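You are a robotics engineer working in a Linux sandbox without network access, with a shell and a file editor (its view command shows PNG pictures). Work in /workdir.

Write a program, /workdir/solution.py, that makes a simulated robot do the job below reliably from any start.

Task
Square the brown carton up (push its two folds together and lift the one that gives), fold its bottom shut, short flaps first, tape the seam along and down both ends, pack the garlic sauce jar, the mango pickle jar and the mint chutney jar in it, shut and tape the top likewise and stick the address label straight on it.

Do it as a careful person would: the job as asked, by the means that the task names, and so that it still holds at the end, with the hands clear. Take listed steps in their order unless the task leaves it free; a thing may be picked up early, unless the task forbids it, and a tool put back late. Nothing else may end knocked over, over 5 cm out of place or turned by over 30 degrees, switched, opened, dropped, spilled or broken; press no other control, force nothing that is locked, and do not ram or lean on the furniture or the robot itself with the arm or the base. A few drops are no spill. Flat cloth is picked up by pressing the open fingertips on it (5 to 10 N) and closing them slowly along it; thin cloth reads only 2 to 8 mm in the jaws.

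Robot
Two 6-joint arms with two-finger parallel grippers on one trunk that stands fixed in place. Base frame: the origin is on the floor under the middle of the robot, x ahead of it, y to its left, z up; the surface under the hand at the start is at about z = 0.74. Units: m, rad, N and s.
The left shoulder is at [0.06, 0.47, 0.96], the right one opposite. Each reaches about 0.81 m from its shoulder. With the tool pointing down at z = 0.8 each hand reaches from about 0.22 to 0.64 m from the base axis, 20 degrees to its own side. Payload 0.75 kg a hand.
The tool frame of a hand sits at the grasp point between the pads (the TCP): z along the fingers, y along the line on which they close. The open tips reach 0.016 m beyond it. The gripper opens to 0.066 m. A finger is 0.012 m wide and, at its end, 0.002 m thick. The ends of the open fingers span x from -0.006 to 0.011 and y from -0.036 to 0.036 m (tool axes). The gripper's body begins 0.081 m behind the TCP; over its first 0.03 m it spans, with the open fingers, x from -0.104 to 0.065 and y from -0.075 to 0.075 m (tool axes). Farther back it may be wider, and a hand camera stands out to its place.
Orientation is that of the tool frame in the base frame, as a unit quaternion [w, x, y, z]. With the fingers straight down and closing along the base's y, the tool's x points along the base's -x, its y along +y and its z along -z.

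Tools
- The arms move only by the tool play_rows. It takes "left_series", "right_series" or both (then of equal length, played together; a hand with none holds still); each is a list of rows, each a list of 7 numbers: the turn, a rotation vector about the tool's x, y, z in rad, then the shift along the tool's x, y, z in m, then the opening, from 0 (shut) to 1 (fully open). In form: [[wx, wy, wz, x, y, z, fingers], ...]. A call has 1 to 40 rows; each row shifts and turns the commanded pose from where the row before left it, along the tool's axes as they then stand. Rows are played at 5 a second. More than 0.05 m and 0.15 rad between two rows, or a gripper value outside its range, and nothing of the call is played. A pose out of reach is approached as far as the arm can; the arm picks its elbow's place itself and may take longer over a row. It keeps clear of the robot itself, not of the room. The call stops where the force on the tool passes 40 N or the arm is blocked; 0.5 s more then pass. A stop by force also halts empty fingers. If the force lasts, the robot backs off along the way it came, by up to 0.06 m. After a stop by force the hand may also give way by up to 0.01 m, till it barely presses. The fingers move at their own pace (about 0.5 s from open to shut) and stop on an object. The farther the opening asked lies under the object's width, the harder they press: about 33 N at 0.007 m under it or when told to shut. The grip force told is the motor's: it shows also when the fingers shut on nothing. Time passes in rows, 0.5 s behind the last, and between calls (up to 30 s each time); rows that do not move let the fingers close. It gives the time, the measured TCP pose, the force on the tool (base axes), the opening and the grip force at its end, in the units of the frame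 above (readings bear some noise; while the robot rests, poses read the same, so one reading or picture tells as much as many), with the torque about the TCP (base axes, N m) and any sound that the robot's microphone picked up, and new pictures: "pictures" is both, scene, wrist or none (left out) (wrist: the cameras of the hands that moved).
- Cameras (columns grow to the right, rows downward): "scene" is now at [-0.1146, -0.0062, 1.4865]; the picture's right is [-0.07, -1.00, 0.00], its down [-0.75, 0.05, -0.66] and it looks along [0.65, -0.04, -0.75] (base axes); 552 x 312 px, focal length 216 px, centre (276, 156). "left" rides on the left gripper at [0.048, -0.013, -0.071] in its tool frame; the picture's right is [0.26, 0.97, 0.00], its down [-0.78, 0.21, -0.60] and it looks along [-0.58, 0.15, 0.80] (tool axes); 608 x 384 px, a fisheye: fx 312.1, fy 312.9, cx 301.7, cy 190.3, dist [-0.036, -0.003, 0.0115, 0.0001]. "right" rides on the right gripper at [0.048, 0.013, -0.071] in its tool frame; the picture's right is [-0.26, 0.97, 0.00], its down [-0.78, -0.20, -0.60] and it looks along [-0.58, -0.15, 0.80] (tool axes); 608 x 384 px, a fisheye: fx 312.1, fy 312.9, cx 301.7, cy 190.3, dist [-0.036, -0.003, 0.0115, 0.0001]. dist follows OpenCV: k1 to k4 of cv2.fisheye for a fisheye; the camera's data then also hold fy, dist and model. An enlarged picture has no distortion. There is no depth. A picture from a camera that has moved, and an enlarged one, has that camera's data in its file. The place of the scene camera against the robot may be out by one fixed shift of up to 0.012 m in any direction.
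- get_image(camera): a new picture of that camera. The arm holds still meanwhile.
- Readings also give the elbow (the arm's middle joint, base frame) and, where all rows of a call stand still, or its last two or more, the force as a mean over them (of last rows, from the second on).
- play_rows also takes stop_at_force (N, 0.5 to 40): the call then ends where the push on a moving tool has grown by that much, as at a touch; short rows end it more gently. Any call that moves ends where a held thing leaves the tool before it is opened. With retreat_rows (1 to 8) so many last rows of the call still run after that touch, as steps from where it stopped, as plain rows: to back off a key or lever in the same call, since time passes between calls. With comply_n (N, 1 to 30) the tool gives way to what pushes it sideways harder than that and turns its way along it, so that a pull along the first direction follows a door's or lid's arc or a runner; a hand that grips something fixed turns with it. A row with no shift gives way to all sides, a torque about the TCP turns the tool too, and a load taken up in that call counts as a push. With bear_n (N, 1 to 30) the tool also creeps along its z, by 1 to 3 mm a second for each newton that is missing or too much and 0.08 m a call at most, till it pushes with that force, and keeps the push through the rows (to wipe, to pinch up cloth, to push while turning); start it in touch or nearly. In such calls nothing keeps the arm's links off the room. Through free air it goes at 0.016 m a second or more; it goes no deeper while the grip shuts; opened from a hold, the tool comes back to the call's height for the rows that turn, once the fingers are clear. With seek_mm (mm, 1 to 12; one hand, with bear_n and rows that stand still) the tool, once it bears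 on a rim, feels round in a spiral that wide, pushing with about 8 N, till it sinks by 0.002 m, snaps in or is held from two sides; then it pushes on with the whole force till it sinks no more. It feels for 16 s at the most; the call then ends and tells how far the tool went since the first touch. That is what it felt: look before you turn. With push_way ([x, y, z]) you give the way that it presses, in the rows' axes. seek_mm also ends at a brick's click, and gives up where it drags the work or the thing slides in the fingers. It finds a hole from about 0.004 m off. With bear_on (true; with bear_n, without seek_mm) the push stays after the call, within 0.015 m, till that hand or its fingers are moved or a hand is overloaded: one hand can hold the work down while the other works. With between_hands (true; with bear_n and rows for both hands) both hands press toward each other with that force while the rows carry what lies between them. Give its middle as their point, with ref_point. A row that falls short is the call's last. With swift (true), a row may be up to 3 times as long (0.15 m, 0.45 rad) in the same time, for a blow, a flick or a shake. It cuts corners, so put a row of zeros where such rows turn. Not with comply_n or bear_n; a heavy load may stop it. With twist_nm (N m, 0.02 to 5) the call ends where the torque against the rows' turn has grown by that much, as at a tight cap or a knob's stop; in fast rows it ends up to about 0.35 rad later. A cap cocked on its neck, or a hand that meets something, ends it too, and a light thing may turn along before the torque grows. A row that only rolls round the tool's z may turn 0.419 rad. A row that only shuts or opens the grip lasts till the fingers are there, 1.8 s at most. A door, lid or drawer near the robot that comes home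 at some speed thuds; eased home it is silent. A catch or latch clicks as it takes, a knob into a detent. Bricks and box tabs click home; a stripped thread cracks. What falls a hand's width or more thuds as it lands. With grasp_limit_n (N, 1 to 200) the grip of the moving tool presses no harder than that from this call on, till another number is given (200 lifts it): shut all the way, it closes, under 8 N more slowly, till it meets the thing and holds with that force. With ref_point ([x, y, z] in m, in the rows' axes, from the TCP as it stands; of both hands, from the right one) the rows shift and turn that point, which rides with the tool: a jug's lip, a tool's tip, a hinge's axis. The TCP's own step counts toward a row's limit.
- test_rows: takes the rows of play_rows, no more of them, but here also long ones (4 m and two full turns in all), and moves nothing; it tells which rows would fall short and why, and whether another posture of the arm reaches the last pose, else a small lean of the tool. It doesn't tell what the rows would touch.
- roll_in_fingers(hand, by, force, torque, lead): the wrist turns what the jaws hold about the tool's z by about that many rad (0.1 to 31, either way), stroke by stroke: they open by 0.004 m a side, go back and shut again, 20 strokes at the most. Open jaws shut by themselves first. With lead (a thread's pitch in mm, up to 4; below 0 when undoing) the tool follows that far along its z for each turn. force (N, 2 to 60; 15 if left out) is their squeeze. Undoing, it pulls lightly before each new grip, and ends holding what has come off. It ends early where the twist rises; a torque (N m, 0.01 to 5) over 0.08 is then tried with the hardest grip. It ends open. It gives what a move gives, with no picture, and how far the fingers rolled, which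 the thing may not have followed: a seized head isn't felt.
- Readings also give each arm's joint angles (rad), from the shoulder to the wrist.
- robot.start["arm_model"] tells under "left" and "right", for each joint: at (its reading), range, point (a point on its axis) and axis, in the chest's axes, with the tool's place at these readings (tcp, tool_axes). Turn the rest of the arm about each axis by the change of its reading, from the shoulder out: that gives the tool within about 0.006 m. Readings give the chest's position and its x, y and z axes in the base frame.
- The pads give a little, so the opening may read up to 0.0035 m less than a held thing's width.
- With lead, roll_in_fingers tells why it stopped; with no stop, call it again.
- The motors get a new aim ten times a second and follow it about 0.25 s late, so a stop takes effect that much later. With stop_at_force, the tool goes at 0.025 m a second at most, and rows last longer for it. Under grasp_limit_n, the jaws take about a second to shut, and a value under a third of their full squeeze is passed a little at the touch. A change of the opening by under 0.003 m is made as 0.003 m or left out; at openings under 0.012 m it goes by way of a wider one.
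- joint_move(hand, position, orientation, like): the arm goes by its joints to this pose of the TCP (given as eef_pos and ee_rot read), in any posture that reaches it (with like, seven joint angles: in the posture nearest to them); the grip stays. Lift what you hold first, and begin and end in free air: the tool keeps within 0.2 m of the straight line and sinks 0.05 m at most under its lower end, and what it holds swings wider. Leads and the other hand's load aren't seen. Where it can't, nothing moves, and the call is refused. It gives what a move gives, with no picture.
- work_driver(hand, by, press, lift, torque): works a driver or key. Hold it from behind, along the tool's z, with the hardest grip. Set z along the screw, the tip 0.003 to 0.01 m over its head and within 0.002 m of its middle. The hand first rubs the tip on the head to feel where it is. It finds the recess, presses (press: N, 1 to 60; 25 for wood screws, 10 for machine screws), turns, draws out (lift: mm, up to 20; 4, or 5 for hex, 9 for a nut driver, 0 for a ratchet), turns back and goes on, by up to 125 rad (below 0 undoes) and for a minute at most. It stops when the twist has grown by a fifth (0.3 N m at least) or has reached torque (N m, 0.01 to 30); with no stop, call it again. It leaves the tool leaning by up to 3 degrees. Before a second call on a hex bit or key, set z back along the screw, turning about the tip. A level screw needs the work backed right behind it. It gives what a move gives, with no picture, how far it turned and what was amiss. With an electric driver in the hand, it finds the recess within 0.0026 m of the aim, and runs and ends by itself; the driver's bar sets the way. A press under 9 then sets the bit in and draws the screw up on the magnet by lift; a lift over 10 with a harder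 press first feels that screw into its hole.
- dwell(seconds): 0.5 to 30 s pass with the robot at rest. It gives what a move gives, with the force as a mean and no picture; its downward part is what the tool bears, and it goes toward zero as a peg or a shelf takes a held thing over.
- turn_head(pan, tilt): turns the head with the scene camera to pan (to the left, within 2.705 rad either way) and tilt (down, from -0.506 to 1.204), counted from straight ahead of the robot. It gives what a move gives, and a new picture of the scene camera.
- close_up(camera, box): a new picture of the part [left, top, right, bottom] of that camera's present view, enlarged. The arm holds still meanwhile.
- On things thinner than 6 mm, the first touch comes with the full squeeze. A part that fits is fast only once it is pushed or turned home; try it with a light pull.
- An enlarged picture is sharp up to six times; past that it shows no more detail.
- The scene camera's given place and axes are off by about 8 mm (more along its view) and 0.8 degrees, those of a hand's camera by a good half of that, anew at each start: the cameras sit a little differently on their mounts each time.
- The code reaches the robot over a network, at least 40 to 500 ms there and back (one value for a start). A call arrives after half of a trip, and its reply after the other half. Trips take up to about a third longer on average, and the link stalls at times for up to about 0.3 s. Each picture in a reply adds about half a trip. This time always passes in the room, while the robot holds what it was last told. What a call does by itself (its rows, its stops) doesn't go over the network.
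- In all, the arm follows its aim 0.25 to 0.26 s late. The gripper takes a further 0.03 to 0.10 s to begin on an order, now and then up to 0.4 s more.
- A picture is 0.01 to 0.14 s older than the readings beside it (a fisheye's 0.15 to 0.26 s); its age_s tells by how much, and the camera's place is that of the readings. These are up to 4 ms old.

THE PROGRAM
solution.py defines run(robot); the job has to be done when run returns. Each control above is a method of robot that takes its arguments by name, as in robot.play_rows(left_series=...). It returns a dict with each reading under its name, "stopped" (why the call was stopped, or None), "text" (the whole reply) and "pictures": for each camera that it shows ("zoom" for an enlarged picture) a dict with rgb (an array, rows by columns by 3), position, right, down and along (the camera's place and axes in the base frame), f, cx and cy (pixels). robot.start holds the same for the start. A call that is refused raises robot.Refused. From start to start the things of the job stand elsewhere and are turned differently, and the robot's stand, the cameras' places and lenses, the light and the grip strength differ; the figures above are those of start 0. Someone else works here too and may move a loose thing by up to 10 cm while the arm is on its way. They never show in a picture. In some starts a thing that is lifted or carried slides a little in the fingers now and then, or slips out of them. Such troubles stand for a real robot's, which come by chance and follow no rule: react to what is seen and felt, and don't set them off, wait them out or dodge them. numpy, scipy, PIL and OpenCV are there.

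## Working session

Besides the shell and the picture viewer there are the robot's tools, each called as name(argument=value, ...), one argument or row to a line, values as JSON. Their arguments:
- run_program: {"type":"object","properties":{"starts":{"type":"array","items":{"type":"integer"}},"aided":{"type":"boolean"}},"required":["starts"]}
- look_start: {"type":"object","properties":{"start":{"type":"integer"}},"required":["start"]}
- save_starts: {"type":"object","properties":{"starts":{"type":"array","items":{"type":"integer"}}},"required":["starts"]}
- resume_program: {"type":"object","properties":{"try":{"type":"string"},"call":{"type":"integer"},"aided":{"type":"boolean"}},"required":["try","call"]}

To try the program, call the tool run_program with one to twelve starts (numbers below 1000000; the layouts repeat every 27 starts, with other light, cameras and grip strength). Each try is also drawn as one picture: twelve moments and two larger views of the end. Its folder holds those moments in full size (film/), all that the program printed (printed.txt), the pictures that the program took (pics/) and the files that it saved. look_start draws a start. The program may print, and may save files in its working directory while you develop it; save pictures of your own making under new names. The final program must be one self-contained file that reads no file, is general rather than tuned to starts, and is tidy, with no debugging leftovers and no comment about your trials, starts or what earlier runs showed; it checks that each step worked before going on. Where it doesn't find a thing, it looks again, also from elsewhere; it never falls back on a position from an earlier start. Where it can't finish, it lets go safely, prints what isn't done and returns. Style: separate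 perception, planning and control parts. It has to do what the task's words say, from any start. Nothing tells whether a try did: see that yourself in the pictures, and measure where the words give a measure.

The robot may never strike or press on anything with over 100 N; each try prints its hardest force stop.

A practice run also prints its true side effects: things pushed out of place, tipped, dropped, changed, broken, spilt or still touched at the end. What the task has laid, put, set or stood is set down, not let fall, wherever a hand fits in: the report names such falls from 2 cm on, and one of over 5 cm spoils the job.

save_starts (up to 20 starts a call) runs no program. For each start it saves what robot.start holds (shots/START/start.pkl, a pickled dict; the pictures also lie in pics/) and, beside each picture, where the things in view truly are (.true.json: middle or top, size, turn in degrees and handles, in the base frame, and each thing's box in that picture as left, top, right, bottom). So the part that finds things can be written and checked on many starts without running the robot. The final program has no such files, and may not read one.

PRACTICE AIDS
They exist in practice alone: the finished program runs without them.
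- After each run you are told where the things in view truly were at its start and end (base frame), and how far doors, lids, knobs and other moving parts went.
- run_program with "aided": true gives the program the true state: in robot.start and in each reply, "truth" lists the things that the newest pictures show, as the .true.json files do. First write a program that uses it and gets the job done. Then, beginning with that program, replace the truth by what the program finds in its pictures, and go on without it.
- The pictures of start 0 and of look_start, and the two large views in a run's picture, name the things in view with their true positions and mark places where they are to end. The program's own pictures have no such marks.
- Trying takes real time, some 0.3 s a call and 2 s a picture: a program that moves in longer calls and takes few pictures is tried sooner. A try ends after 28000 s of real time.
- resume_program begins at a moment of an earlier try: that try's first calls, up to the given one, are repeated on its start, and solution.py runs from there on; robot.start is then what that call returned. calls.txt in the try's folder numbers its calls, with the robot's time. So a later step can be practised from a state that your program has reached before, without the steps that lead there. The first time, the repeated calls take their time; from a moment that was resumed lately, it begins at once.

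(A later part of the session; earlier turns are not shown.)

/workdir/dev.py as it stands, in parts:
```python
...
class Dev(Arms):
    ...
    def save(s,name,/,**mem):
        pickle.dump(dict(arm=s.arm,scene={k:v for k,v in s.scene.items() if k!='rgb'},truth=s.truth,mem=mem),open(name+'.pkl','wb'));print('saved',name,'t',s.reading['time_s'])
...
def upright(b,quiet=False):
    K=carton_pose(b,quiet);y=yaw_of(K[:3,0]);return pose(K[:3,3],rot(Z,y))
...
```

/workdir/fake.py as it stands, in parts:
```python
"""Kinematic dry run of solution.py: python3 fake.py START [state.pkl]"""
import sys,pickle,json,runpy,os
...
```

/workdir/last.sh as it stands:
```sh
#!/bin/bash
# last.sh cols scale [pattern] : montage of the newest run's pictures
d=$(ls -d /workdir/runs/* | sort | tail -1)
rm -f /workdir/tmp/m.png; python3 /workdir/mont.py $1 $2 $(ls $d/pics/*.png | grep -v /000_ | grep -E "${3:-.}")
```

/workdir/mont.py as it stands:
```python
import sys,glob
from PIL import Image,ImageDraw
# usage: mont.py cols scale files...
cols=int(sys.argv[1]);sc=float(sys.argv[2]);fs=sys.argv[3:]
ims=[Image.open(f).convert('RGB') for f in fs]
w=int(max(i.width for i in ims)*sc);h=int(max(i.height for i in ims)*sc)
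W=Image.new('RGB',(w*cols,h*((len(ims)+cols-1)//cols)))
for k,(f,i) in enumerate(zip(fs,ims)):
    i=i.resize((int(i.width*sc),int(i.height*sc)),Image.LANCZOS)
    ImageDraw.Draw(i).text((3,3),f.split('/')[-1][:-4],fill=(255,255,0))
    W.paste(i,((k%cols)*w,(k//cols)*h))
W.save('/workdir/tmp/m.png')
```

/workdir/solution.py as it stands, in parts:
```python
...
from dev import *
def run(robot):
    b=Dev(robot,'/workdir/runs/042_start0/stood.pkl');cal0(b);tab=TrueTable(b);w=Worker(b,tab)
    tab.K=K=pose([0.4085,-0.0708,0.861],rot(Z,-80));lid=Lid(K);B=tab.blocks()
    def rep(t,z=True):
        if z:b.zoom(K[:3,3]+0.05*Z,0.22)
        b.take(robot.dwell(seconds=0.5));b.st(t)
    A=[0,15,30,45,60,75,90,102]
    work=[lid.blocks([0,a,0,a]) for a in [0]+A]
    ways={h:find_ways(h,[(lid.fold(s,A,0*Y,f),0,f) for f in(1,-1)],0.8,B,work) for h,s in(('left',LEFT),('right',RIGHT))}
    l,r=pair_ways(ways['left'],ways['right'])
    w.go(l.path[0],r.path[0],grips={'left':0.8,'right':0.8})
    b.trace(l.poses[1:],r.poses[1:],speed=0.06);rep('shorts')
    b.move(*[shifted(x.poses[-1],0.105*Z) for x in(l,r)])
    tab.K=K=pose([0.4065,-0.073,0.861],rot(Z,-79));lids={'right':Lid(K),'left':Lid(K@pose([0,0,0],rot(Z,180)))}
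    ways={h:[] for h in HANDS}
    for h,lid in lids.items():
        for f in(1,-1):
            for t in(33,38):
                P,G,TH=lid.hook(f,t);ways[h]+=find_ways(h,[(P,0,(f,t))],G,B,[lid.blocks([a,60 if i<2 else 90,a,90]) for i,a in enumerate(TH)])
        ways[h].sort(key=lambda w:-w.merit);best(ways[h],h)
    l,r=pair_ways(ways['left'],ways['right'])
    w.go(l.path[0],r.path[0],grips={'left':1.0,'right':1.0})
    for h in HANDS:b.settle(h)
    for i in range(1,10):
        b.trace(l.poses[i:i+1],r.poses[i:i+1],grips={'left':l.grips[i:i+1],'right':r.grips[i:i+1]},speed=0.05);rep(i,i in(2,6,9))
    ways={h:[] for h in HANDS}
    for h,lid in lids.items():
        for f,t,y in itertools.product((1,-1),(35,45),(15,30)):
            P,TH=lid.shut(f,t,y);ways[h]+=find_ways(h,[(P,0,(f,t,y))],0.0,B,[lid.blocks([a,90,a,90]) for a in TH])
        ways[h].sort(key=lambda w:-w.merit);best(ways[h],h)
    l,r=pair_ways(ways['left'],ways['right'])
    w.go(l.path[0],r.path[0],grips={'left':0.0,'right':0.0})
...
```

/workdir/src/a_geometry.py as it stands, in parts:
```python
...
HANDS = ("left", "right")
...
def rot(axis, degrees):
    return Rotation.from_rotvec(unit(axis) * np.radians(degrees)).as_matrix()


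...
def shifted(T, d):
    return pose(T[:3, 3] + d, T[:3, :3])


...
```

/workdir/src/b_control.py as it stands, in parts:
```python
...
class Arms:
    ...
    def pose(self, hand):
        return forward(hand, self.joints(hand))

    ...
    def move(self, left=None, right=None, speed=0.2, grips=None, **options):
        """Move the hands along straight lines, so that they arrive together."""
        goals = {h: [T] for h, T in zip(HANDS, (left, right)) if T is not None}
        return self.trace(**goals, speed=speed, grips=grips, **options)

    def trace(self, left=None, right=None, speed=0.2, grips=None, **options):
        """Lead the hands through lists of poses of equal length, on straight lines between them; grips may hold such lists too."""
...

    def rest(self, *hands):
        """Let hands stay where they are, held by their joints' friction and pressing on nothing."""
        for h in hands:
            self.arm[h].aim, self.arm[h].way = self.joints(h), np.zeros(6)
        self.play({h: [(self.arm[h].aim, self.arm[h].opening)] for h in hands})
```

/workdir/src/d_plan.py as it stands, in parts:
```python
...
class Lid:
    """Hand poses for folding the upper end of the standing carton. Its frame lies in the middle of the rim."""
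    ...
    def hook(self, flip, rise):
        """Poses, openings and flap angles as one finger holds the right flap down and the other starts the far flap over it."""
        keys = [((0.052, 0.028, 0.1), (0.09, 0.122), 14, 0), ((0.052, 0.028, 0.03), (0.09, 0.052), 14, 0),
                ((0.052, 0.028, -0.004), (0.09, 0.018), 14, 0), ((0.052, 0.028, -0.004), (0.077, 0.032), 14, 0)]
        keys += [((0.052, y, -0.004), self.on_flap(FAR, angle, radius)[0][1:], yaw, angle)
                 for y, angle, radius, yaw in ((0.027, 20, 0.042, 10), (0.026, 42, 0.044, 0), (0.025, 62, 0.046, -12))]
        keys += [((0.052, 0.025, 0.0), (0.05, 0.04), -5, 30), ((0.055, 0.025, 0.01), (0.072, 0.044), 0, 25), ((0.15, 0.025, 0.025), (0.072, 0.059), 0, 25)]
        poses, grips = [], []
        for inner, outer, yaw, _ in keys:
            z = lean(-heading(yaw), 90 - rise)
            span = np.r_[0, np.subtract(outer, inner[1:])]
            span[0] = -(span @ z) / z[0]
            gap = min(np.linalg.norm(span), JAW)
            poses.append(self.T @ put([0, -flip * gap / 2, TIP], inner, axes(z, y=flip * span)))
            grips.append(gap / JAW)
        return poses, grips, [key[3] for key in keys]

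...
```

resume_program(
  try="042_start0",
  call=70,
  aided=true,
)

```text
start 0: the program ran to its end; ended at 222 s after 65 calls; force stops 0; side effects: none; picture: runs/054_start0/film.png
truly, at the start (base frame, m): brown carton middle [0.442, -0.068, 0.742], turned -69.0 degrees; garlic sauce jar middle [0.42, 0.348, 0.782], turned -90.0 degrees; brown carton inside top [0.401, -0.085, 0.813], turned -69.0 degrees; mango pickle jar middle [0.42, 0.268, 0.782], turned -90.0 degrees; mint chutney jar middle [0.42, 0.188, 0.782], turned -90.0 degrees; address label middle [0.56, 0.224, 0.815], turned -101.0 degrees; brown carton left bottom flap middle [0.353, -0.066, 0.748], turned to 0.0 degrees (shut 90.0, open 0.0); brown carton front bottom flap middle [0.362, -0.1, 0.742], turned to 0.0 degrees (shut 90.0, open 0.0); brown carton left wall middle [0.429, -0.036, 0.748], turned to 2.0 degrees (shut 90.0, open 0.0); brown carton left top flap middle [0.506, -0.006, 0.748], turned to 0.0 degrees (shut 90.0, open 0.0); brown carton front top flap middle [0.523, -0.037, 0.742], turned to 0.0 degrees (shut 90.0, open 0.0); brown carton back bottom flap middle [0.413, -0.23, 0.751], turned to 0.0 degrees (shut 90.0, open 0.0); brown carton back wall middle [0.493, -0.199, 0.751], turned to 178.0 degrees (shut 90.0, open 0.0); preserves board middle [0.42, 0.268, 0.744], turned -90.0 degrees; brown carton back top flap middle [0.574, -0.167, 0.751], turned to 0.0 degrees (shut 90.0, open 0.0); label feeder middle [0.592, 0.217, 0.777], turned -101.0 degrees
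truly, at the end (base frame, m): brown carton middle [0.349, -0.015, 0.861], turned -54.0 degrees; garlic sauce jar middle [0.42, 0.348, 0.782], turned -90.0 degrees; brown carton inside top [0.408, 0.026, 0.906], turned -54.0 degrees; mango pickle jar middle [0.42, 0.268, 0.782], turned -90.0 degrees; mint chutney jar middle [0.42, 0.188, 0.782], turned -90.0 degrees; address label middle [0.56, 0.224, 0.815], turned -101.0 degrees; striped tea towel middle [0.016, 0.63, 0.987], its own corners [[0.157, 0.637, 0.862], [-0.118, 0.643, 0.861], [-0.118, 0.621, 0.87], [0.156, 0.625, 0.869]], 6% lying open; brown carton left wall middle [0.346, 0.114, 0.861], turned to 90.1 degrees (shut 90.0, open 0.0); brown carton left bottom flap middle [0.366, 0.085, 0.915], turned to 79.6 degrees (shut 90.0, open 0.0); red tape gun middle [0.477, -0.486, 0.769], turned 16.0 degrees; preserves board middle [0.42, 0.268, 0.744], turned -90.0 degrees; brown carton back bottom flap middle [0.459, 0.063, 0.947], turned to 14.1 degrees (shut 90.0, open 0.0); brown carton left top flap middle [0.346, 0.113, 0.779], turned to 1.3 degrees (shut 90.0, open 0.0)
truly, parts that move: brown carton left bottom flap turns from 90 (shut) to 0 (open) degrees: 0 at the start, 0 to 98.3 on the way, 79.6 at the end; brown carton front bottom flap turns from 90 (shut) to 0 (open) degrees: 0 at the start, 0 to 49.7 on the way, 17.9 at the end; brown carton left wall turns from 90 (shut) to 0 (open) degrees: 2 at the start, 2 to 91.4 on the way, 90.1 at the end; brown carton left top flap turns from 90 (shut) to 0 (open) degrees: 0 at the start, 0 to 1.3 on the way, 1.3 at the end; brown carton front top flap turns from 90 (shut) to 0 (open) degrees: 0 at the start, -0.9 to 2.6 on the way, -0.3 at the end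; brown carton back bottom flap turns from 90 (shut) to 0 (open) degrees: 0 at the start, -1.2 to 33.3 on the way, 14.1 at the end; brown carton back wall turns from 90 (shut) to 0 (open) degrees: 178 at the start, 88.6 to 178 on the way, 89.9 at the end; brown carton back top flap turns from 90 (shut) to 0 (open) degrees: 0 at the start, -0.4 to 2 on the way, 1.5 at the end
, 0.24), ((-1, 33), 0.24)]
1 sq=87.7 bb=-1.2 ft=1.3 lb=61.9 rb=63.1 C[0.333, -0.079, 0.861] y-81 t90 l e[ 1 -3  3] F[ 1 -1  7] r e[-1  1  2] F[2 0 5]
2 sq=87.5 bb=-1.2 bt=2 lb=67 rb=100.1 C[0.335, -0.075, 0.861] y-81 t90 l e[ 4 -5 30] F[ 4  4 17] r e[0 0 4] F[3 0 6]
3 sq=91.1 bb=4.3 fb=8.7 lb=75.4 rb=97.9 C[0.334, -0.081, 0.861] y-78 t90 l e[ 2 -5 22] F[-7  9 10] r e[-1  4  5] F[20 10 -3]
4 sq=91.4 bb=11.5 fb=19.9 ft=2.4 lb=82.2 rb=97.4 C[0.326, -0.087, 0.862] y-74 t90 l e[ -8 -10  13] F[-10   5   6] r e[0 4 4] F[20 10 -3]
5 sq=90.1 bb=22.8 fb=39 ft=1.6 lb=86 rb=86.3 C[0.321, -0.082, 0.861] y-78 t90 l e[-12 -10   9] F[-11   1   5] r e[ 1  4 10] F[19 11  1]
6 sq=88.7 bb=33.3 fb=49.6 lb=89.3 rb=86.4 C[0.319, -0.075, 0.871] y-80 t91 l e[-15 -11  17] F[-17   6   8] r e[ 6  3 18] F[23 11  3]
7 sq=91.2 bb=20 fb=35.4 lb=84.7 rb=86.8 C[0.326, -0.07, 0.861] y-83 t90 l e[-2 -1  7] F[  8 -10   0] r e[ 1 -1  6] F[-12  -6   4]
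8 sq=90.3 bb=14.1 fb=21.5 lb=80.8 rb=82.9 C[0.328, -0.06, 0.861] y-89 t90 l e[2 1 2] F[ 11 -12  -4] r e[-1  1  1] F[-16  -6   0]
9 sq=90.3 bb=14.1 fb=20.5 lb=80.3 rb=82.5 C[0.305, 0.036, 0.875] y-89 t92 l e[ 0 -1  2] F[ 10 -11  -3] r e[-3  2  0] F[ 5  2 -6]
right [((1, 35, 15), 0.75), ((1, 35, 15), 0.75), ((1, 45, 15), 0.41), ((1, 45, 15), 0.41)]
left [((1, 45, 30), 0.85), ((1, 45, 30), 0.85), ((-1, 45, 15), 0.78), ((-1, 45, 30), 0.75)]
1 sq=90.1 bb=14.1 fb=17.2 lb=79.3 rb=80.5 C[0.329, -0.022, 0.861] y-57 t90 l e[0 0 4] F[-6 10  1] r e[ 1 -2  9] F[24 12  0]
2 sq=90.1 bb=14.1 fb=17.2 lb=79.3 rb=80.5 C[0.329, -0.022, 0.861] y-57 t90 l e[0 0 1] F[-8 13  0] r e[ 1 -1  8] F[20 11  0]
3 sq=90.1 bb=14.1 bt=1.1 fb=17.2 lb=79.3 rb=80.5 C[0.338, -0.019, 0.861] y-56 t90 l e[ 1 -2  3] F[ 1 -4  6] r e[ 1 -1  9] F[20 10 -1]
4 sq=90.1 bb=14.1 bt=1.5 fb=17.2 lb=79.3 rb=80.5 C[0.347, -0.017, 0.861] y-54 t90 l e[ 0 -2  4] F[ 2 -5  6] r e[1 0 8] F[18  9 -2]
5 sq=90.1 bb=14.1 bt=1.8 fb=17.4 lb=79.3 rb=80.5 C[0.354, -0.017, 0.861] y-53 t90 l e[-2 -4  8] F[ 0 -6 11] r e[ 3 -2  9] F[16  8 -2]
6 sq=90.1 bb=14.1 bt=1.9 fb=18.1 lb=79.6 rb=80.8 C[0.354, -0.017, 0.861] y-53 t90 l e[ 0 -8 24] F[  1 -10  19] r e[ 1 -1  7] F[3 1 6]
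7 sq=90.1 bb=14.1 bt=1.5 fb=17.9 lb=79.6 rb=80.9 C[0.349, -0.015, 0.861] y-54 t90 l e[-3 -2  8] F[ 1  0 -8] r e[ 2 -2  7] F[-21 -10  -4]
home sq=90.1 bb=14.1 lb=79.6 lt=1.3 C[0.349, -0.015, 0.861] y-54 t90 l e[2 0 4] F[ 7 -1  5] r e[-2 -2  4] F[7 3 4]
K [0.4075 0.0267 0.8613] yaw -54.8 z [ 0.0018  0.002  -1.    ] n 5 res 0.0042
saved longs t 222.2
```

```bash
cd /workdir; ./last.sh 2 1.2 "zoom"; ls runs/054_start0/pics | grep png; head -8 runs/054_start0/printed.txt
```

```text
096_zoom.png
116_zoom.png
126_zoom.png
134_zoom.png
150_zoom.png
160_zoom.png
163_zoom.png
167_zoom.png
shorts sq=89.1 bb=-1.2 lb=98.3 rb=99.1 C[0.336, -0.086, 0.861] y-79 t90 l e[ 0 -1  3] F[ 3 -3  7] r e[4 1 3] F[5 0 8]
right [((-1, 33), 0.5), ((1, 33), 0.5), ((1, 38), 0.37), ((-1, 38), 0.37)]
left [((1, 38), 0.32), ((-1, 38), 0.32), ((1, 33), 0.24), ((-1, 33), 0.24)]
1 sq=87.7 bb=-1.2 ft=1.3 lb=61.9 rb=63.1 C[0.333, -0.079, 0.861] y-81 t90 l e[ 1 -3  3] F[ 1 -1  7] r e[-1  1  2] F[2 0 5]
2 sq=87.5 bb=-1.2 bt=2 lb=67 rb=100.1 C[0.335, -0.075, 0.861] y-81 t90 l e[ 4 -5 30] F[ 4  4 17] r e[0 0 4] F[3 0 6]
3 sq=91.1 bb=4.3 fb=8.7 lb=75.4 rb=97.9 C[0.334, -0.081, 0.861] y-78 t90 l e[ 2 -5 22] F[-7  9 10] r e[-1  4  5] F[20 10 -3]
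4 sq=91.4 bb=11.5 fb=19.9 ft=2.4 lb=82.2 rb=97.4 C[0.326, -0.087, 0.862] y-74 t90 l e[ -8 -10  13] F[-10   5   6] r e[0 4 4] F[20 10 -3]
5 sq=90.1 bb=22.8 fb=39 ft=1.6 lb=86 rb=86.3 C[0.321, -0.082, 0.861] y-78 t90 l e[-12 -10   9] F[-11   1   5] r e[ 1  4 10] F[19 11  1]
```

View /workdir/tmp/m.png

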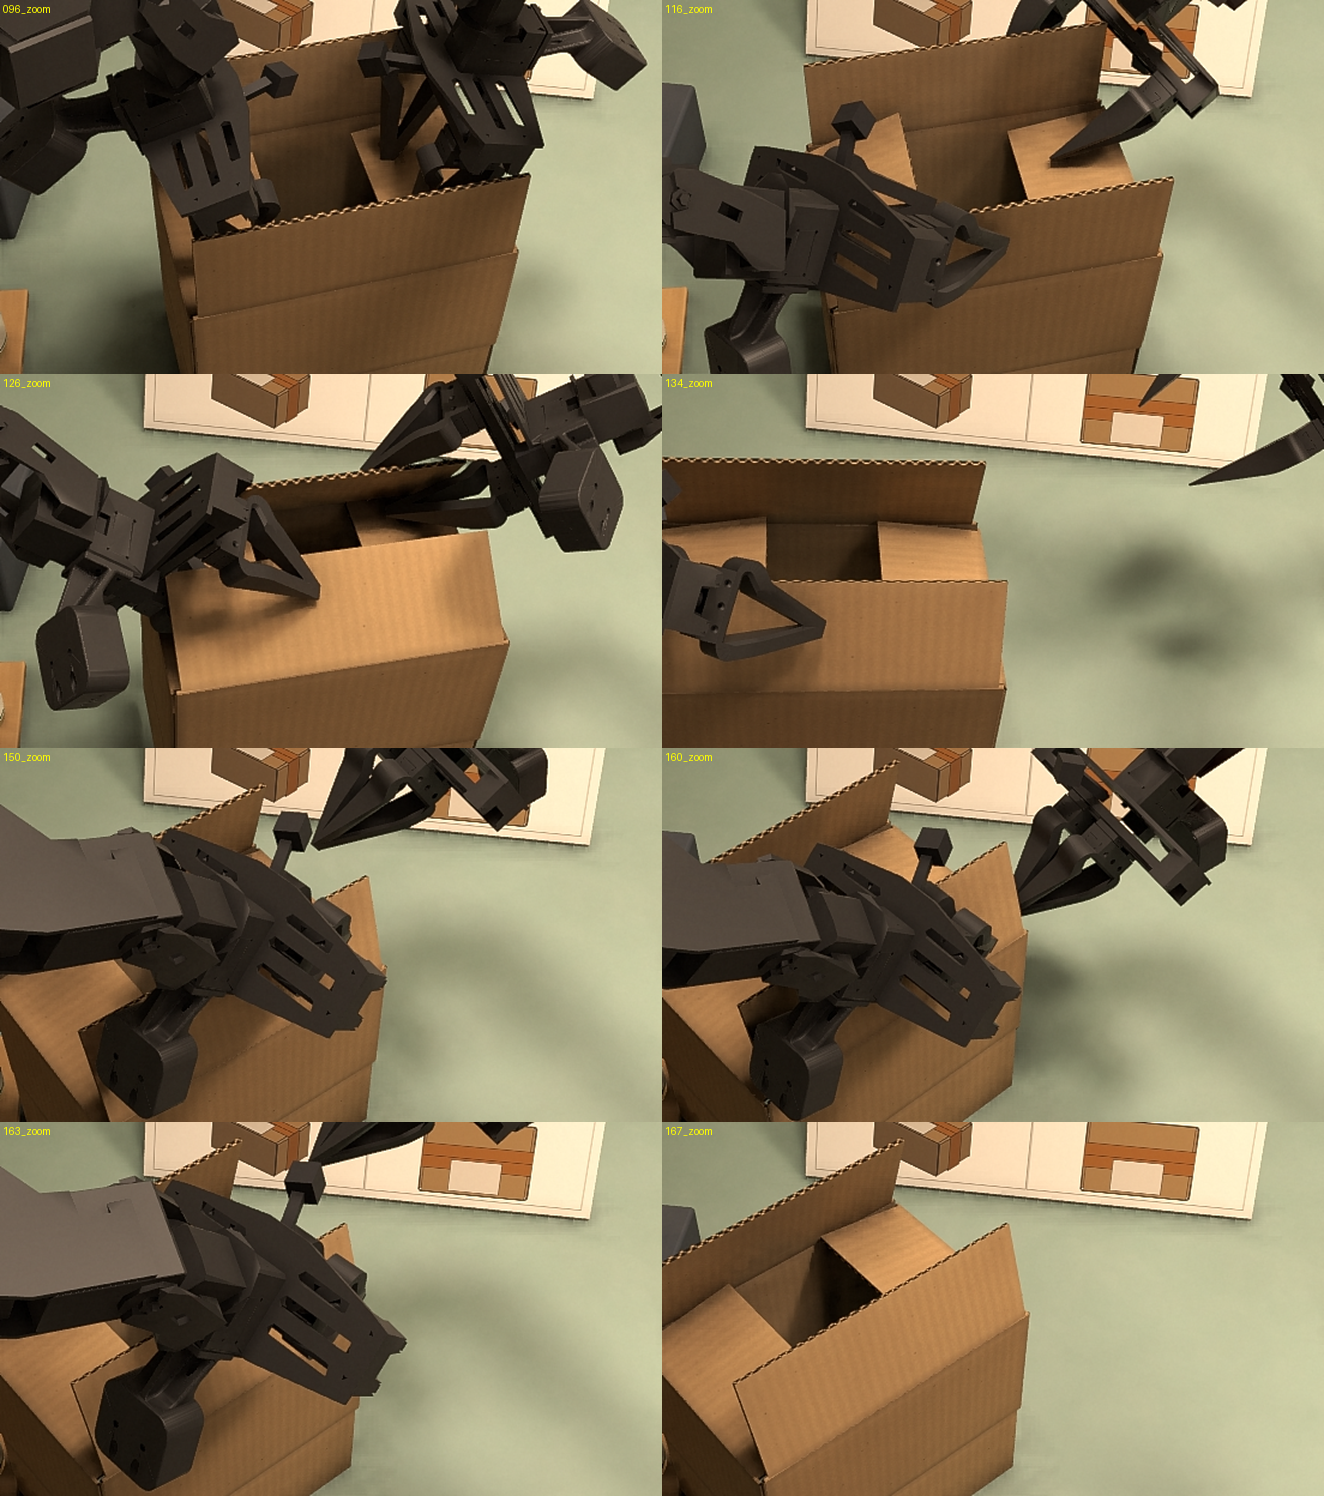

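```bash
cd /workdir
python3 - <<'P'
s=open('src/d_plan.py').read()
old=s[s.index("        keys = [((0.052, 0.028, 0.1)"):s.index("        poses, grips = [], []\n        for inner")]
new='''        keys = [((0.064, 0.028, 0.1), (0.09, 0.122), 14, 0), ((0.064, 0.028, 0.03), (0.09, 0.052), 14, 0),
                ((0.064, 0.028, -0.008), (0.09, 0.014), 14, 0), ((0.064, 0.026, -0.009), (0.072, 0.031), 14, 0),
                ((0.064, 0.016, -0.011), (0.053, 0.03), 8, 25), ((0.064, 0.006, -0.013), (0.031, 0.027), 0, 48),
                ((0.064, 0.014, -0.003), (0.06, 0.036), 0, 20), ((0.066, 0.012, 0.02), (0.068, 0.05), 0, 20), ((0.075, 0.008, 0.11), (0.064, 0.14), 0, 20)]
'''
s=s.replace(old,new)
open('src/d_plan.py','w').write(s)
s=open('src/b_control.py').read()
s=s.replace("    def rest(self",'''    def insist(self, goals, ways, most=0.02, rounds=2):
        """Lead hands that work against something past their goals, along these ways, by as much as they have stayed behind."""
        lead = dict.fromkeys(goals, 0.0)
        for _ in range(rounds):
            for h, T in goals.items():
                lead[h] = float(np.clip(lead[h] + (T[:3, 3] - self.pose(h)[:3, 3]) @ ways[h], 0, most))
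            self.move(**{h: shifted(T, lead[h] * ways[h]) for h, T in goals.items()}, speed=0.05)
        return lead

    def rest(self''')
open('src/b_control.py','w').write(s)
s=open('solution.py').read()
old=s[s.index("    for i in range(1,10):"):s.index("    ways={h:[] for h in HANDS}\n    for h,lid in lids.items():\n        for f,t,y")]
new='''    for i in range(1,9):
        b.trace(l.poses[i:i+1],r.poses[i:i+1],grips={'left':l.grips[i:i+1],'right':r.grips[i:i+1]},speed=0.05);rep(i,i in(2,8))
        if i==5:
            print(b.insist({'left':l.poses[5],'right':r.poses[5]},{'left':K[:3,1],'right':-K[:3,1]}));rep('insist');b.save('hooked')
    tab.K=K=upright(b);lids={'right':Lid(K),'left':Lid(K@pose([0,0,0],rot(Z,180)))}
'''
s=s.replace(old,new).replace("    b.move(*[shifted(x.poses[-1],0.105*Z) for x in(l,r)])\n    tab.K=K=pose([0.4065,-0.073,0.861],rot(Z,-79));","    b.trace(l.poses[-2:-5:-1],r.poses[-2:-5:-1]);b.move(*[shifted(x.poses[-4],0.08*Z) for x in(l,r)]);rep('up')\n    tab.K=K=upright(b);")
s=s.replace("def run(robot):\n","def run(robot):\n    global upright\n    if type(robot).__name__=='Fake':upright=lambda b:pose([0.4065,-0.073,0.861],rot(Z,-79))\n")
open('solution.py','w').write(s)
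P
python3 fake.py 0 runs/042_start0/stood.pkl | grep -v sq=
```

```text
right [((-1, 33), 0.67), ((-1, 38), 0.59), ((1, 38), 0.55), ((1, 33), 0.41)]
left [((1, 38), 0.27), ((-1, 38), 0.27), ((1, 33), 0.25), ((-1, 33), 0.25)]
{'left': 0.0, 'right': 0.0}
saved hooked t 39.8
right [((1, 35, 15), 0.75), ((1, 35, 15), 0.75), ((1, 45, 15), 0.41), ((1, 45, 15), 0.41)]
left [((1, 45, 30), 0.85), ((1, 45, 30), 0.85), ((-1, 45, 15), 0.78), ((-1, 45, 30), 0.75)]
saved longs t 80.7
dry run ok: t=81 calls=52
```

resume_program(
  try="042_start0",
  call=70,
  aided=true,
)

```text
start 0: the program ran to its end; ended at 216 s after 67 calls; force stops 0; side effects: none; picture: runs/055_start0/film.png
truly, at the start (base frame, m): brown carton middle [0.442, -0.068, 0.742], turned -69.0 degrees; garlic sauce jar middle [0.42, 0.348, 0.782], turned -90.0 degrees; brown carton inside top [0.401, -0.085, 0.813], turned -69.0 degrees; mango pickle jar middle [0.42, 0.268, 0.782], turned -90.0 degrees; mint chutney jar middle [0.42, 0.188, 0.782], turned -90.0 degrees; address label middle [0.56, 0.224, 0.815], turned -101.0 degrees; brown carton left bottom flap middle [0.353, -0.066, 0.748], turned to 0.0 degrees (shut 90.0, open 0.0); brown carton front bottom flap middle [0.362, -0.1, 0.742], turned to 0.0 degrees (shut 90.0, open 0.0); brown carton left wall middle [0.429, -0.036, 0.748], turned to 2.0 degrees (shut 90.0, open 0.0); brown carton left top flap middle [0.506, -0.006, 0.748], turned to 0.0 degrees (shut 90.0, open 0.0); brown carton front top flap middle [0.523, -0.037, 0.742], turned to 0.0 degrees (shut 90.0, open 0.0); brown carton back bottom flap middle [0.413, -0.23, 0.751], turned to 0.0 degrees (shut 90.0, open 0.0); brown carton back wall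 middle [0.493, -0.199, 0.751], turned to 178.0 degrees (shut 90.0, open 0.0); preserves board middle [0.42, 0.268, 0.744], turned -90.0 degrees; brown carton back top flap middle [0.574, -0.167, 0.751], turned to 0.0 degrees (shut 90.0, open 0.0); label feeder middle [0.592, 0.217, 0.777], turned -101.0 degrees
truly, at the end (base frame, m): brown carton middle [0.348, -0.071, 0.861], turned -96.0 degrees; garlic sauce jar middle [0.42, 0.348, 0.782], turned -90.0 degrees; mango pickle jar middle [0.42, 0.268, 0.782], turned -90.0 degrees; mint chutney jar middle [0.42, 0.188, 0.782], turned -90.0 degrees; address label middle [0.56, 0.224, 0.815], turned -101.0 degrees; striped tea towel middle [0.016, 0.63, 0.987], its own corners [[0.157, 0.637, 0.862], [-0.118, 0.643, 0.861], [-0.118, 0.621, 0.87], [0.156, 0.625, 0.869]], 6% lying open; brown carton right wall middle [0.408, -0.188, 0.861], turned to 87.4 degrees (shut 90.0, open 0.0); brown carton right bottom flap middle [0.413, -0.153, 0.909], turned to 88.5 degrees (shut 90.0, open 0.0); brown carton front bottom flap middle [0.373, -0.074, 0.937], turned to 44.7 degrees (shut 90.0, open 0.0); red tape gun middle [0.477, -0.486, 0.769], turned 16.0 degrees; preserves board middle [0.42, 0.268, 0.744], turned -90.0 degrees; brown carton right top flap middle [0.408, -0.188, 0.779], turned to -0.0 degrees (shut 90.0, open 0.0); brown carton back bottom flap middle [0.464, -0.089, 0.937], turned to 46.9 degrees (shut 90.0, open 0.0)
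truly, parts that move: brown carton left bottom flap turns from 90 (shut) to 0 (open) degrees: 0 at the start, 0 to 100 on the way, 88.4 at the end; brown carton front bottom flap turns from 90 (shut) to 0 (open) degrees: 0 at the start, 0 to 86.1 on the way, 44.7 at the end; brown carton left wall turns from 90 (shut) to 0 (open) degrees: 2 at the start, 2 to 92.6 on the way, 87.4 at the end; brown carton left top flap turns from 90 (shut) to 0 (open) degrees: 0 at the start, 0 to 0 on the way, 0 at the end; brown carton front top flap turns from 90 (shut) to 0 (open) degrees: 0 at the start, -0.5 to 2.8 on the way, 0.2 at the end; brown carton back bottom flap turns from 90 (shut) to 0 (open) degrees: 0 at the start, -1.2 to 90 on the way, 46.9 at the end; brown carton back wall turns from 90 (shut) to 0 (open) degrees: 178 at the start, 87.4 to 178 on the way, 92.6 at the end; brown carton back top flap turns from 90 (shut) to 0 (open) degrees: 0 at the start, -0.4 to 1.2 on the way, 1.2 at the end
-7 -3  2]
2 sq=89.2 bb=-1.2 ft=1.2 lb=92.5 rb=97.3 C[0.335, -0.085, 0.861] y-80 t90 l e[-1  1  7] F[1 0 5] r e[ 0  2 11] F[3 2 8]
3 sq=88.3 bb=9.5 fb=7.2 lb=99.8 rb=98.3 C[0.336, -0.087, 0.861] y-78 t90 l e[-6  0  3] F[-12  10   3] r e[ 3  0 10] F[23  7 -3]
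4 sq=90.9 bb=15.8 fb=15 lb=99.6 rb=98.7 C[0.332, -0.091, 0.861] y-82 t90 l e[-16  -7   6] F[-19   9   6] r e[ 7 -2 10] F[25  7 -2]
5 sq=92.6 bb=35.5 fb=30.3 lb=99.6 rb=92.8 C[0.337, -0.08, 0.861] y-94 t90 l e[-17  -7   7] F[-19   9   5] r e[10 -4 15] F[23  6 -1]
{'left': 0.02, 'right': 0.009858630972966608}
insist sq=92.6 bb=52.2 fb=33.6 lb=99.8 rb=90.9 C[0.351, -0.076, 0.861] y-97 t90 l e[-18  -8   6] F[-19   8   4] r e[ 7 -2 16] F[19  4  1]
saved hooked t 165.8
6 sq=89.3 bb=30.6 bt=1.2 fb=14.9 lb=84 rb=89.4 C[0.351, -0.071, 0.861] y-94 t90 l e[3 3 8] F[ 10 -10  -2] r e[-1  1 10] F[-12  -5   4]
7 sq=89.2 bb=23.4 fb=14.9 lb=81 rb=84 C[0.35, -0.071, 0.861] y-94 t90 l e[0 4 3] F[  8 -11  -4] r e[-3  0  8] F[-2  0 -8]
8 sq=89.2 bb=23.2 fb=14.4 lb=80.9 rb=83.9 C[0.347, -0.072, 0.861] y-93 t90 l e[1 4 3] F[-1 -1 -8] r e[-4  0  6] F[-2  0 -7]
K [ 0.4187 -0.0765  0.8613] yaw -92.9 z [-0.0011 -0.     -1.    ] n 11 res 0.0042
right [((1, 45, 15), 1.0), ((1, 45, 15), 1.0), ((1, 35, 15), 0.9), ((1, 35, 15), 0.9)]
left [((1, 45, 15), 1.0), ((1, 45, 15), 1.0), ((1, 35, 15), 0.9), ((1, 35, 15), 0.9)]
1 sq=89.2 bb=23 fb=14.4 lb=80.8 rb=83.9 C[0.347, -0.072, 0.862] y-93 t90 l e[1 2 2] F[-11  13  -2] r e[-1  0  3] F[21 11  0]
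2 sq=89.8 bb=24.7 fb=22.1 ft=1.1 lb=82.1 rb=83.1 C[0.347, -0.079, 0.861] y-95 t90 l e[-13  -6   9] F[-16  12   3] r e[11 -9 10] F[24  8  3]
3 sq=89.9 bb=37.2 fb=36.8 ft=1.5 lb=85.2 rb=85.2 C[0.345, -0.077, 0.861] y-96 t90 l e[-11  -7  11] F[-12   5   6] r e[ 8 -5 12] F[16  6  2]
4 sq=89.5 bb=56 bt=1.2 fb=54 lb=87.3 rb=87.5 C[0.347, -0.075, 0.861] y-96 t90 l e[-6 -5 12] F[-2 -5  9] r e[ 5 -2 13] F[14  6  2]
5 sq=89.4 bb=68.4 fb=73.2 lb=88.7 rb=88.4 C[0.346, -0.075, 0.861] y-96 t90 l e[-3 -4  9] F[-4  1  6] r e[ 3  1 15] F[17 10  4]
6 sq=87.2 bb=90 fb=86.1 lb=89.7 rb=89.7 C[0.347, -0.072, 0.861] y-96 t90 l e[-1 -3 11] F[ 2 -6  9] r e[2 1 8] F[ 3  1 11]
7 sq=87.4 bb=46.9 bt=1.2 fb=44.7 lb=88.4 rb=88.5 C[0.348, -0.071, 0.861] y-96 t90 l e[3 3 3] F[ 0  1 -8] r e[ 0 -3  0] F[-17 -10  -4]
home sq=87.4 bb=46.9 fb=44.7 rb=88.5 C[0.348, -0.071, 0.861] y-96 t90 l e[-3  4 -2] F[ 8 -4  6] r e[ 0  0 -2] F[8 4 5]
K [ 0.419  -0.0817  0.8613] yaw -95.9 z [ 0.001  -0.0005 -1.    ] n 6 res 0.0041
saved longs t 216.4
```

```bash
cd /workdir
tail -1 runs/055_start0/calls.txt; cat runs/028_start0/solution.py; cat runs/032_start0/solution.py; cat tmp/reach.py; ls runs/02[6-9]*/pics/*.png runs/03[0-2]*/pics/*.png | grep -v 000_
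```

```text
137 216.4 s dwell
import sys
sys.path.insert(0,'/workdir')
from dev import *
def run(robot):
    b=Dev(robot)
    c=np.array([0.477,-0.486,0.767]);g=heading(16);l=np.cross(Z,g)
    G0=pose(c,np.column_stack([g,l,Z]))
    H=pose([-0.048,-0.017,-0.005],axes(lean(X,25),y=Y))
    b.goto(right=shifted(G0@H,0.12*Z),grips={'right':0.75})
    b.move(right=shifted(G0@H,0.02*Z));b.settle('right');b.move(right=G0@H,speed=0.05);b.st('at',['right']);b.pic('right')
    b.grip(right=0);print('gap',b.gap('right'),b.reading['right_grasp_force'])
    b.move(right=shifted(G0@H,0.12*Z),speed=0.1);b.st('lifted',['right']);print(b.truth.get('red tape gun'),b.joints('right')-b.arm['right'].aim);b.pic('right')
    b.move(right=shifted(G0@H,0.3*Z-0.05*X))
    s=heading(125);P=np.array([0.51,-0.23,0.753+0.012])
    gun=lambda p,psi:gunpose(p,s,psi)@H
    m,q=best_posture('right',[gun(P+0.12*Z,40),gun(P,50),gun(P+0.1*s,50),gun(P+0.1*s,90),gun(P+0.1*s,125)]);print(m,q,b.arm['right'].aim)
    for t in np.linspace(0,1,9):print(apply(forward('right',b.arm['right'].aim*(1-t)+q*t)@np.linalg.inv(H),ROLLER))
    b.swing(right=[q]);b.st('over',['right']);print(b.truth.get('red tape gun'));b.pic('right')
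    b.move(right=gun(P+0.03*Z,50));b.settle('right');b.st('near',['right']);print(b.truth.get('red tape gun'),b.arm['right'].trim);b.zoom(P+0.08*Z,0.25);b.pic('right')
    b.save('near',H=H,s=s,P=P)
import sys
sys.path.insert(0,'/workdir')
from dev import *
def run(robot):
    b=Dev(robot,'/workdir/runs/028_start0/near.pkl')
    H=pose([-0.048,-0.017,-0.005],axes(lean(X,39),y=Y))
    s=heading(140);P=np.array([0.50,-0.17,0.753+0.012])
    gun=lambda p,psi:gunpose(p,s,psi)@H
    T=campose('left',np.array([0.50,0.17,0.95]),P+0.04*s)
    b.move(right=gun(P+0.04*Z,45));b.goto(left=shifted(T,0.04*Z));b.move(left=T)
    def rep(tag,pic=True):
        nonlocal H
        b.st(tag,['right']);G=gunfit(b.truth['red tape gun'],b.pose('right')@np.linalg.inv(H));Hn=np.linalg.inv(G)@b.pose('right')
        print('    roller',apply(G,ROLLER),'axis',G[:3,2],'H',Hn[:3,3],Hn[:3,2],Hn[:3,1])
        if pic:wzoom(b,'left',P+0.03*s+0.03*Z,0.11)
        return Hn
    b.pic('left')
    for k in range(2):
        H=rep('over',False);b.move(right=gun(P+0.02*Z,45))
    b.move(right=gun(P-0.025*Z,45),speed=0.04);b.take(robot.dwell(seconds=2));rep('press')
    b.move(right=gun(P-0.025*Z+0.04*s,45),speed=0.04);rep('drag')
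    b.move(right=gun(P+0.02*Z+0.04*s,45));rep('up')
    b.move(right=gun(P+0.02*Z,65));H=rep('over',False)
    b.move(right=gun(P-0.025*Z,65),speed=0.04);rep('press')
    b.move(right=gun(P-0.025*Z+0.05*s,65),speed=0.04);rep('drag')
    b.move(right=gun(P+0.02*Z+0.05*s,45));rep('up')
import sys;sys.path.insert(0,'/workdir')
from dev import *
import itertools
ROLLER=np.array([0.1415,-0.0505,0])
def gun(p,s,psi):
    t=np.radians(psi);gg=-(np.cos(t)*s+np.sin(t)*Z);ll=-np.sin(t)*s+np.cos(t)*Z
    return put(ROLLER,p,np.column_stack([gg,ll,np.cross(gg,ll)]))
PATH=[(-0.14,-0.04,90),(-0.12,-0.04,90),(-0.12,0.012,85),(-0.06,0.012,70),(0.02,0.012,50),(0.12,0.012,25),(0.12,-0.05,20),(0.125,-0.05,40)]
def score(h,H,c,sg,tops=(0.914,0.852)):
    s=heading(sg);worst=[]
    for br in(0,1):
        D=0;lim=9;sing=9;ok=True;low=9
        for top in tops:
            q=None
            for a,up,psi in PATH:
                T=gun(np.array([c[0],c[1],top+up])+a*s,s,psi)@H
                if q is None:
                    P=postures(h,T);q=P[br] if P else None
                else:q=inverse(h,T,q)
                if q is None:ok=False;break
                e,w,_=links(h,q);D=max(D,np.linalg.norm(w-SHOULDER[h]));lim=min(lim,(q-JOINT_LOW).min(),(JOINT_HIGH-q).min());sing=min(sing,abs(q[4]))
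                for P in(w,T[:3,3]):
                    if P[0]<0.27:low=min(low,P[2])
            if not ok:break
        if ok:worst.append((min((0.58-D)*5,lim,sing-0.15,(low-0.92)*10),br,D,lim,sing,low))
    return max(worst) if worst else (-9,)
if __name__=='__main__':
  for h in HANDS:
    for beta,flip in itertools.product((0,25,50,130,180),(1,-1)):
        H=pose([-0.048,-0.017,-0.005],axes(lean(X,beta),y=flip*Y));res=[]
        for sg in range(-180,180,20):
            best=max((score(h,H,(x,y),sg),x,y) for x in(0.38,0.44,0.5) for y in(-0.2,-0.1,0.0,0.08))
            if best[0][0]>0.05:res.append('%d:%.2f(b%d %.2f,%.2f)'%(sg,best[0][0],best[0][1],best[1],best[2]))
        print(h,beta,flip,' '.join(res))
runs/027_start0/pics/005_right.png
runs/027_start0/pics/006_zoom.png
runs/027_start0/pics/008_right.png
runs/027_start0/pics/009_zoom.png
runs/027_start0/pics/011_right.png
runs/027_start0/pics/012_zoom.png
runs/027_start0/pics/015_right.png
runs/027_start0/pics/016_zoom.png
runs/027_start0/pics/019_right.png
runs/027_start0/pics/020_zoom.png
runs/027_start0/pics/022_right.png
runs/027_start0/pics/023_zoom.png
runs/028_start0/pics/007_right.png
runs/028_start0/pics/011_right.png
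runs/028_start0/pics/015_right.png
runs/028_start0/pics/022_zoom.png
runs/028_start0/pics/023_right.png
runs/029_start0/pics/024_right.png
runs/029_start0/pics/031_left.png
runs/029_start0/pics/034_left.png
runs/029_start0/pics/036_left.png
runs/029_start0/pics/038_left.png
runs/029_start0/pics/041_left.png
runs/030_start0/pics/025_right.png
runs/031_start0/pics/025_right.png
runs/031_start0/pics/030_left.png
runs/031_start0/pics/031_zoom.png
runs/031_start0/pics/033_left.png
runs/031_start0/pics/034_zoom.png
runs/031_start0/pics/037_left.png
runs/031_start0/pics/038_zoom.png
runs/031_start0/pics/040_left.png
runs/031_start0/pics/041_zoom.png
runs/031_start0/pics/043_left.png
runs/031_start0/pics/044_zoom.png
runs/031_start0/pics/047_left.png
runs/031_start0/pics/048_zoom.png
runs/032_start0/pics/025_right.png
runs/032_start0/pics/030_left.png
runs/032_start0/pics/036_left.png
runs/032_start0/pics/037_zoom.png
runs/032_start0/pics/040_left.png
runs/032_start0/pics/041_zoom.png
runs/032_start0/pics/043_left.png
runs/032_start0/pics/044_zoom.png
runs/032_start0/pics/048_left.png
runs/032_start0/pics/049_zoom.png
runs/032_start0/pics/051_left.png
runs/032_start0/pics/052_zoom.png
runs/032_start0/pics/054_left.png
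runs/032_start0/pics/055_zoom.png
```

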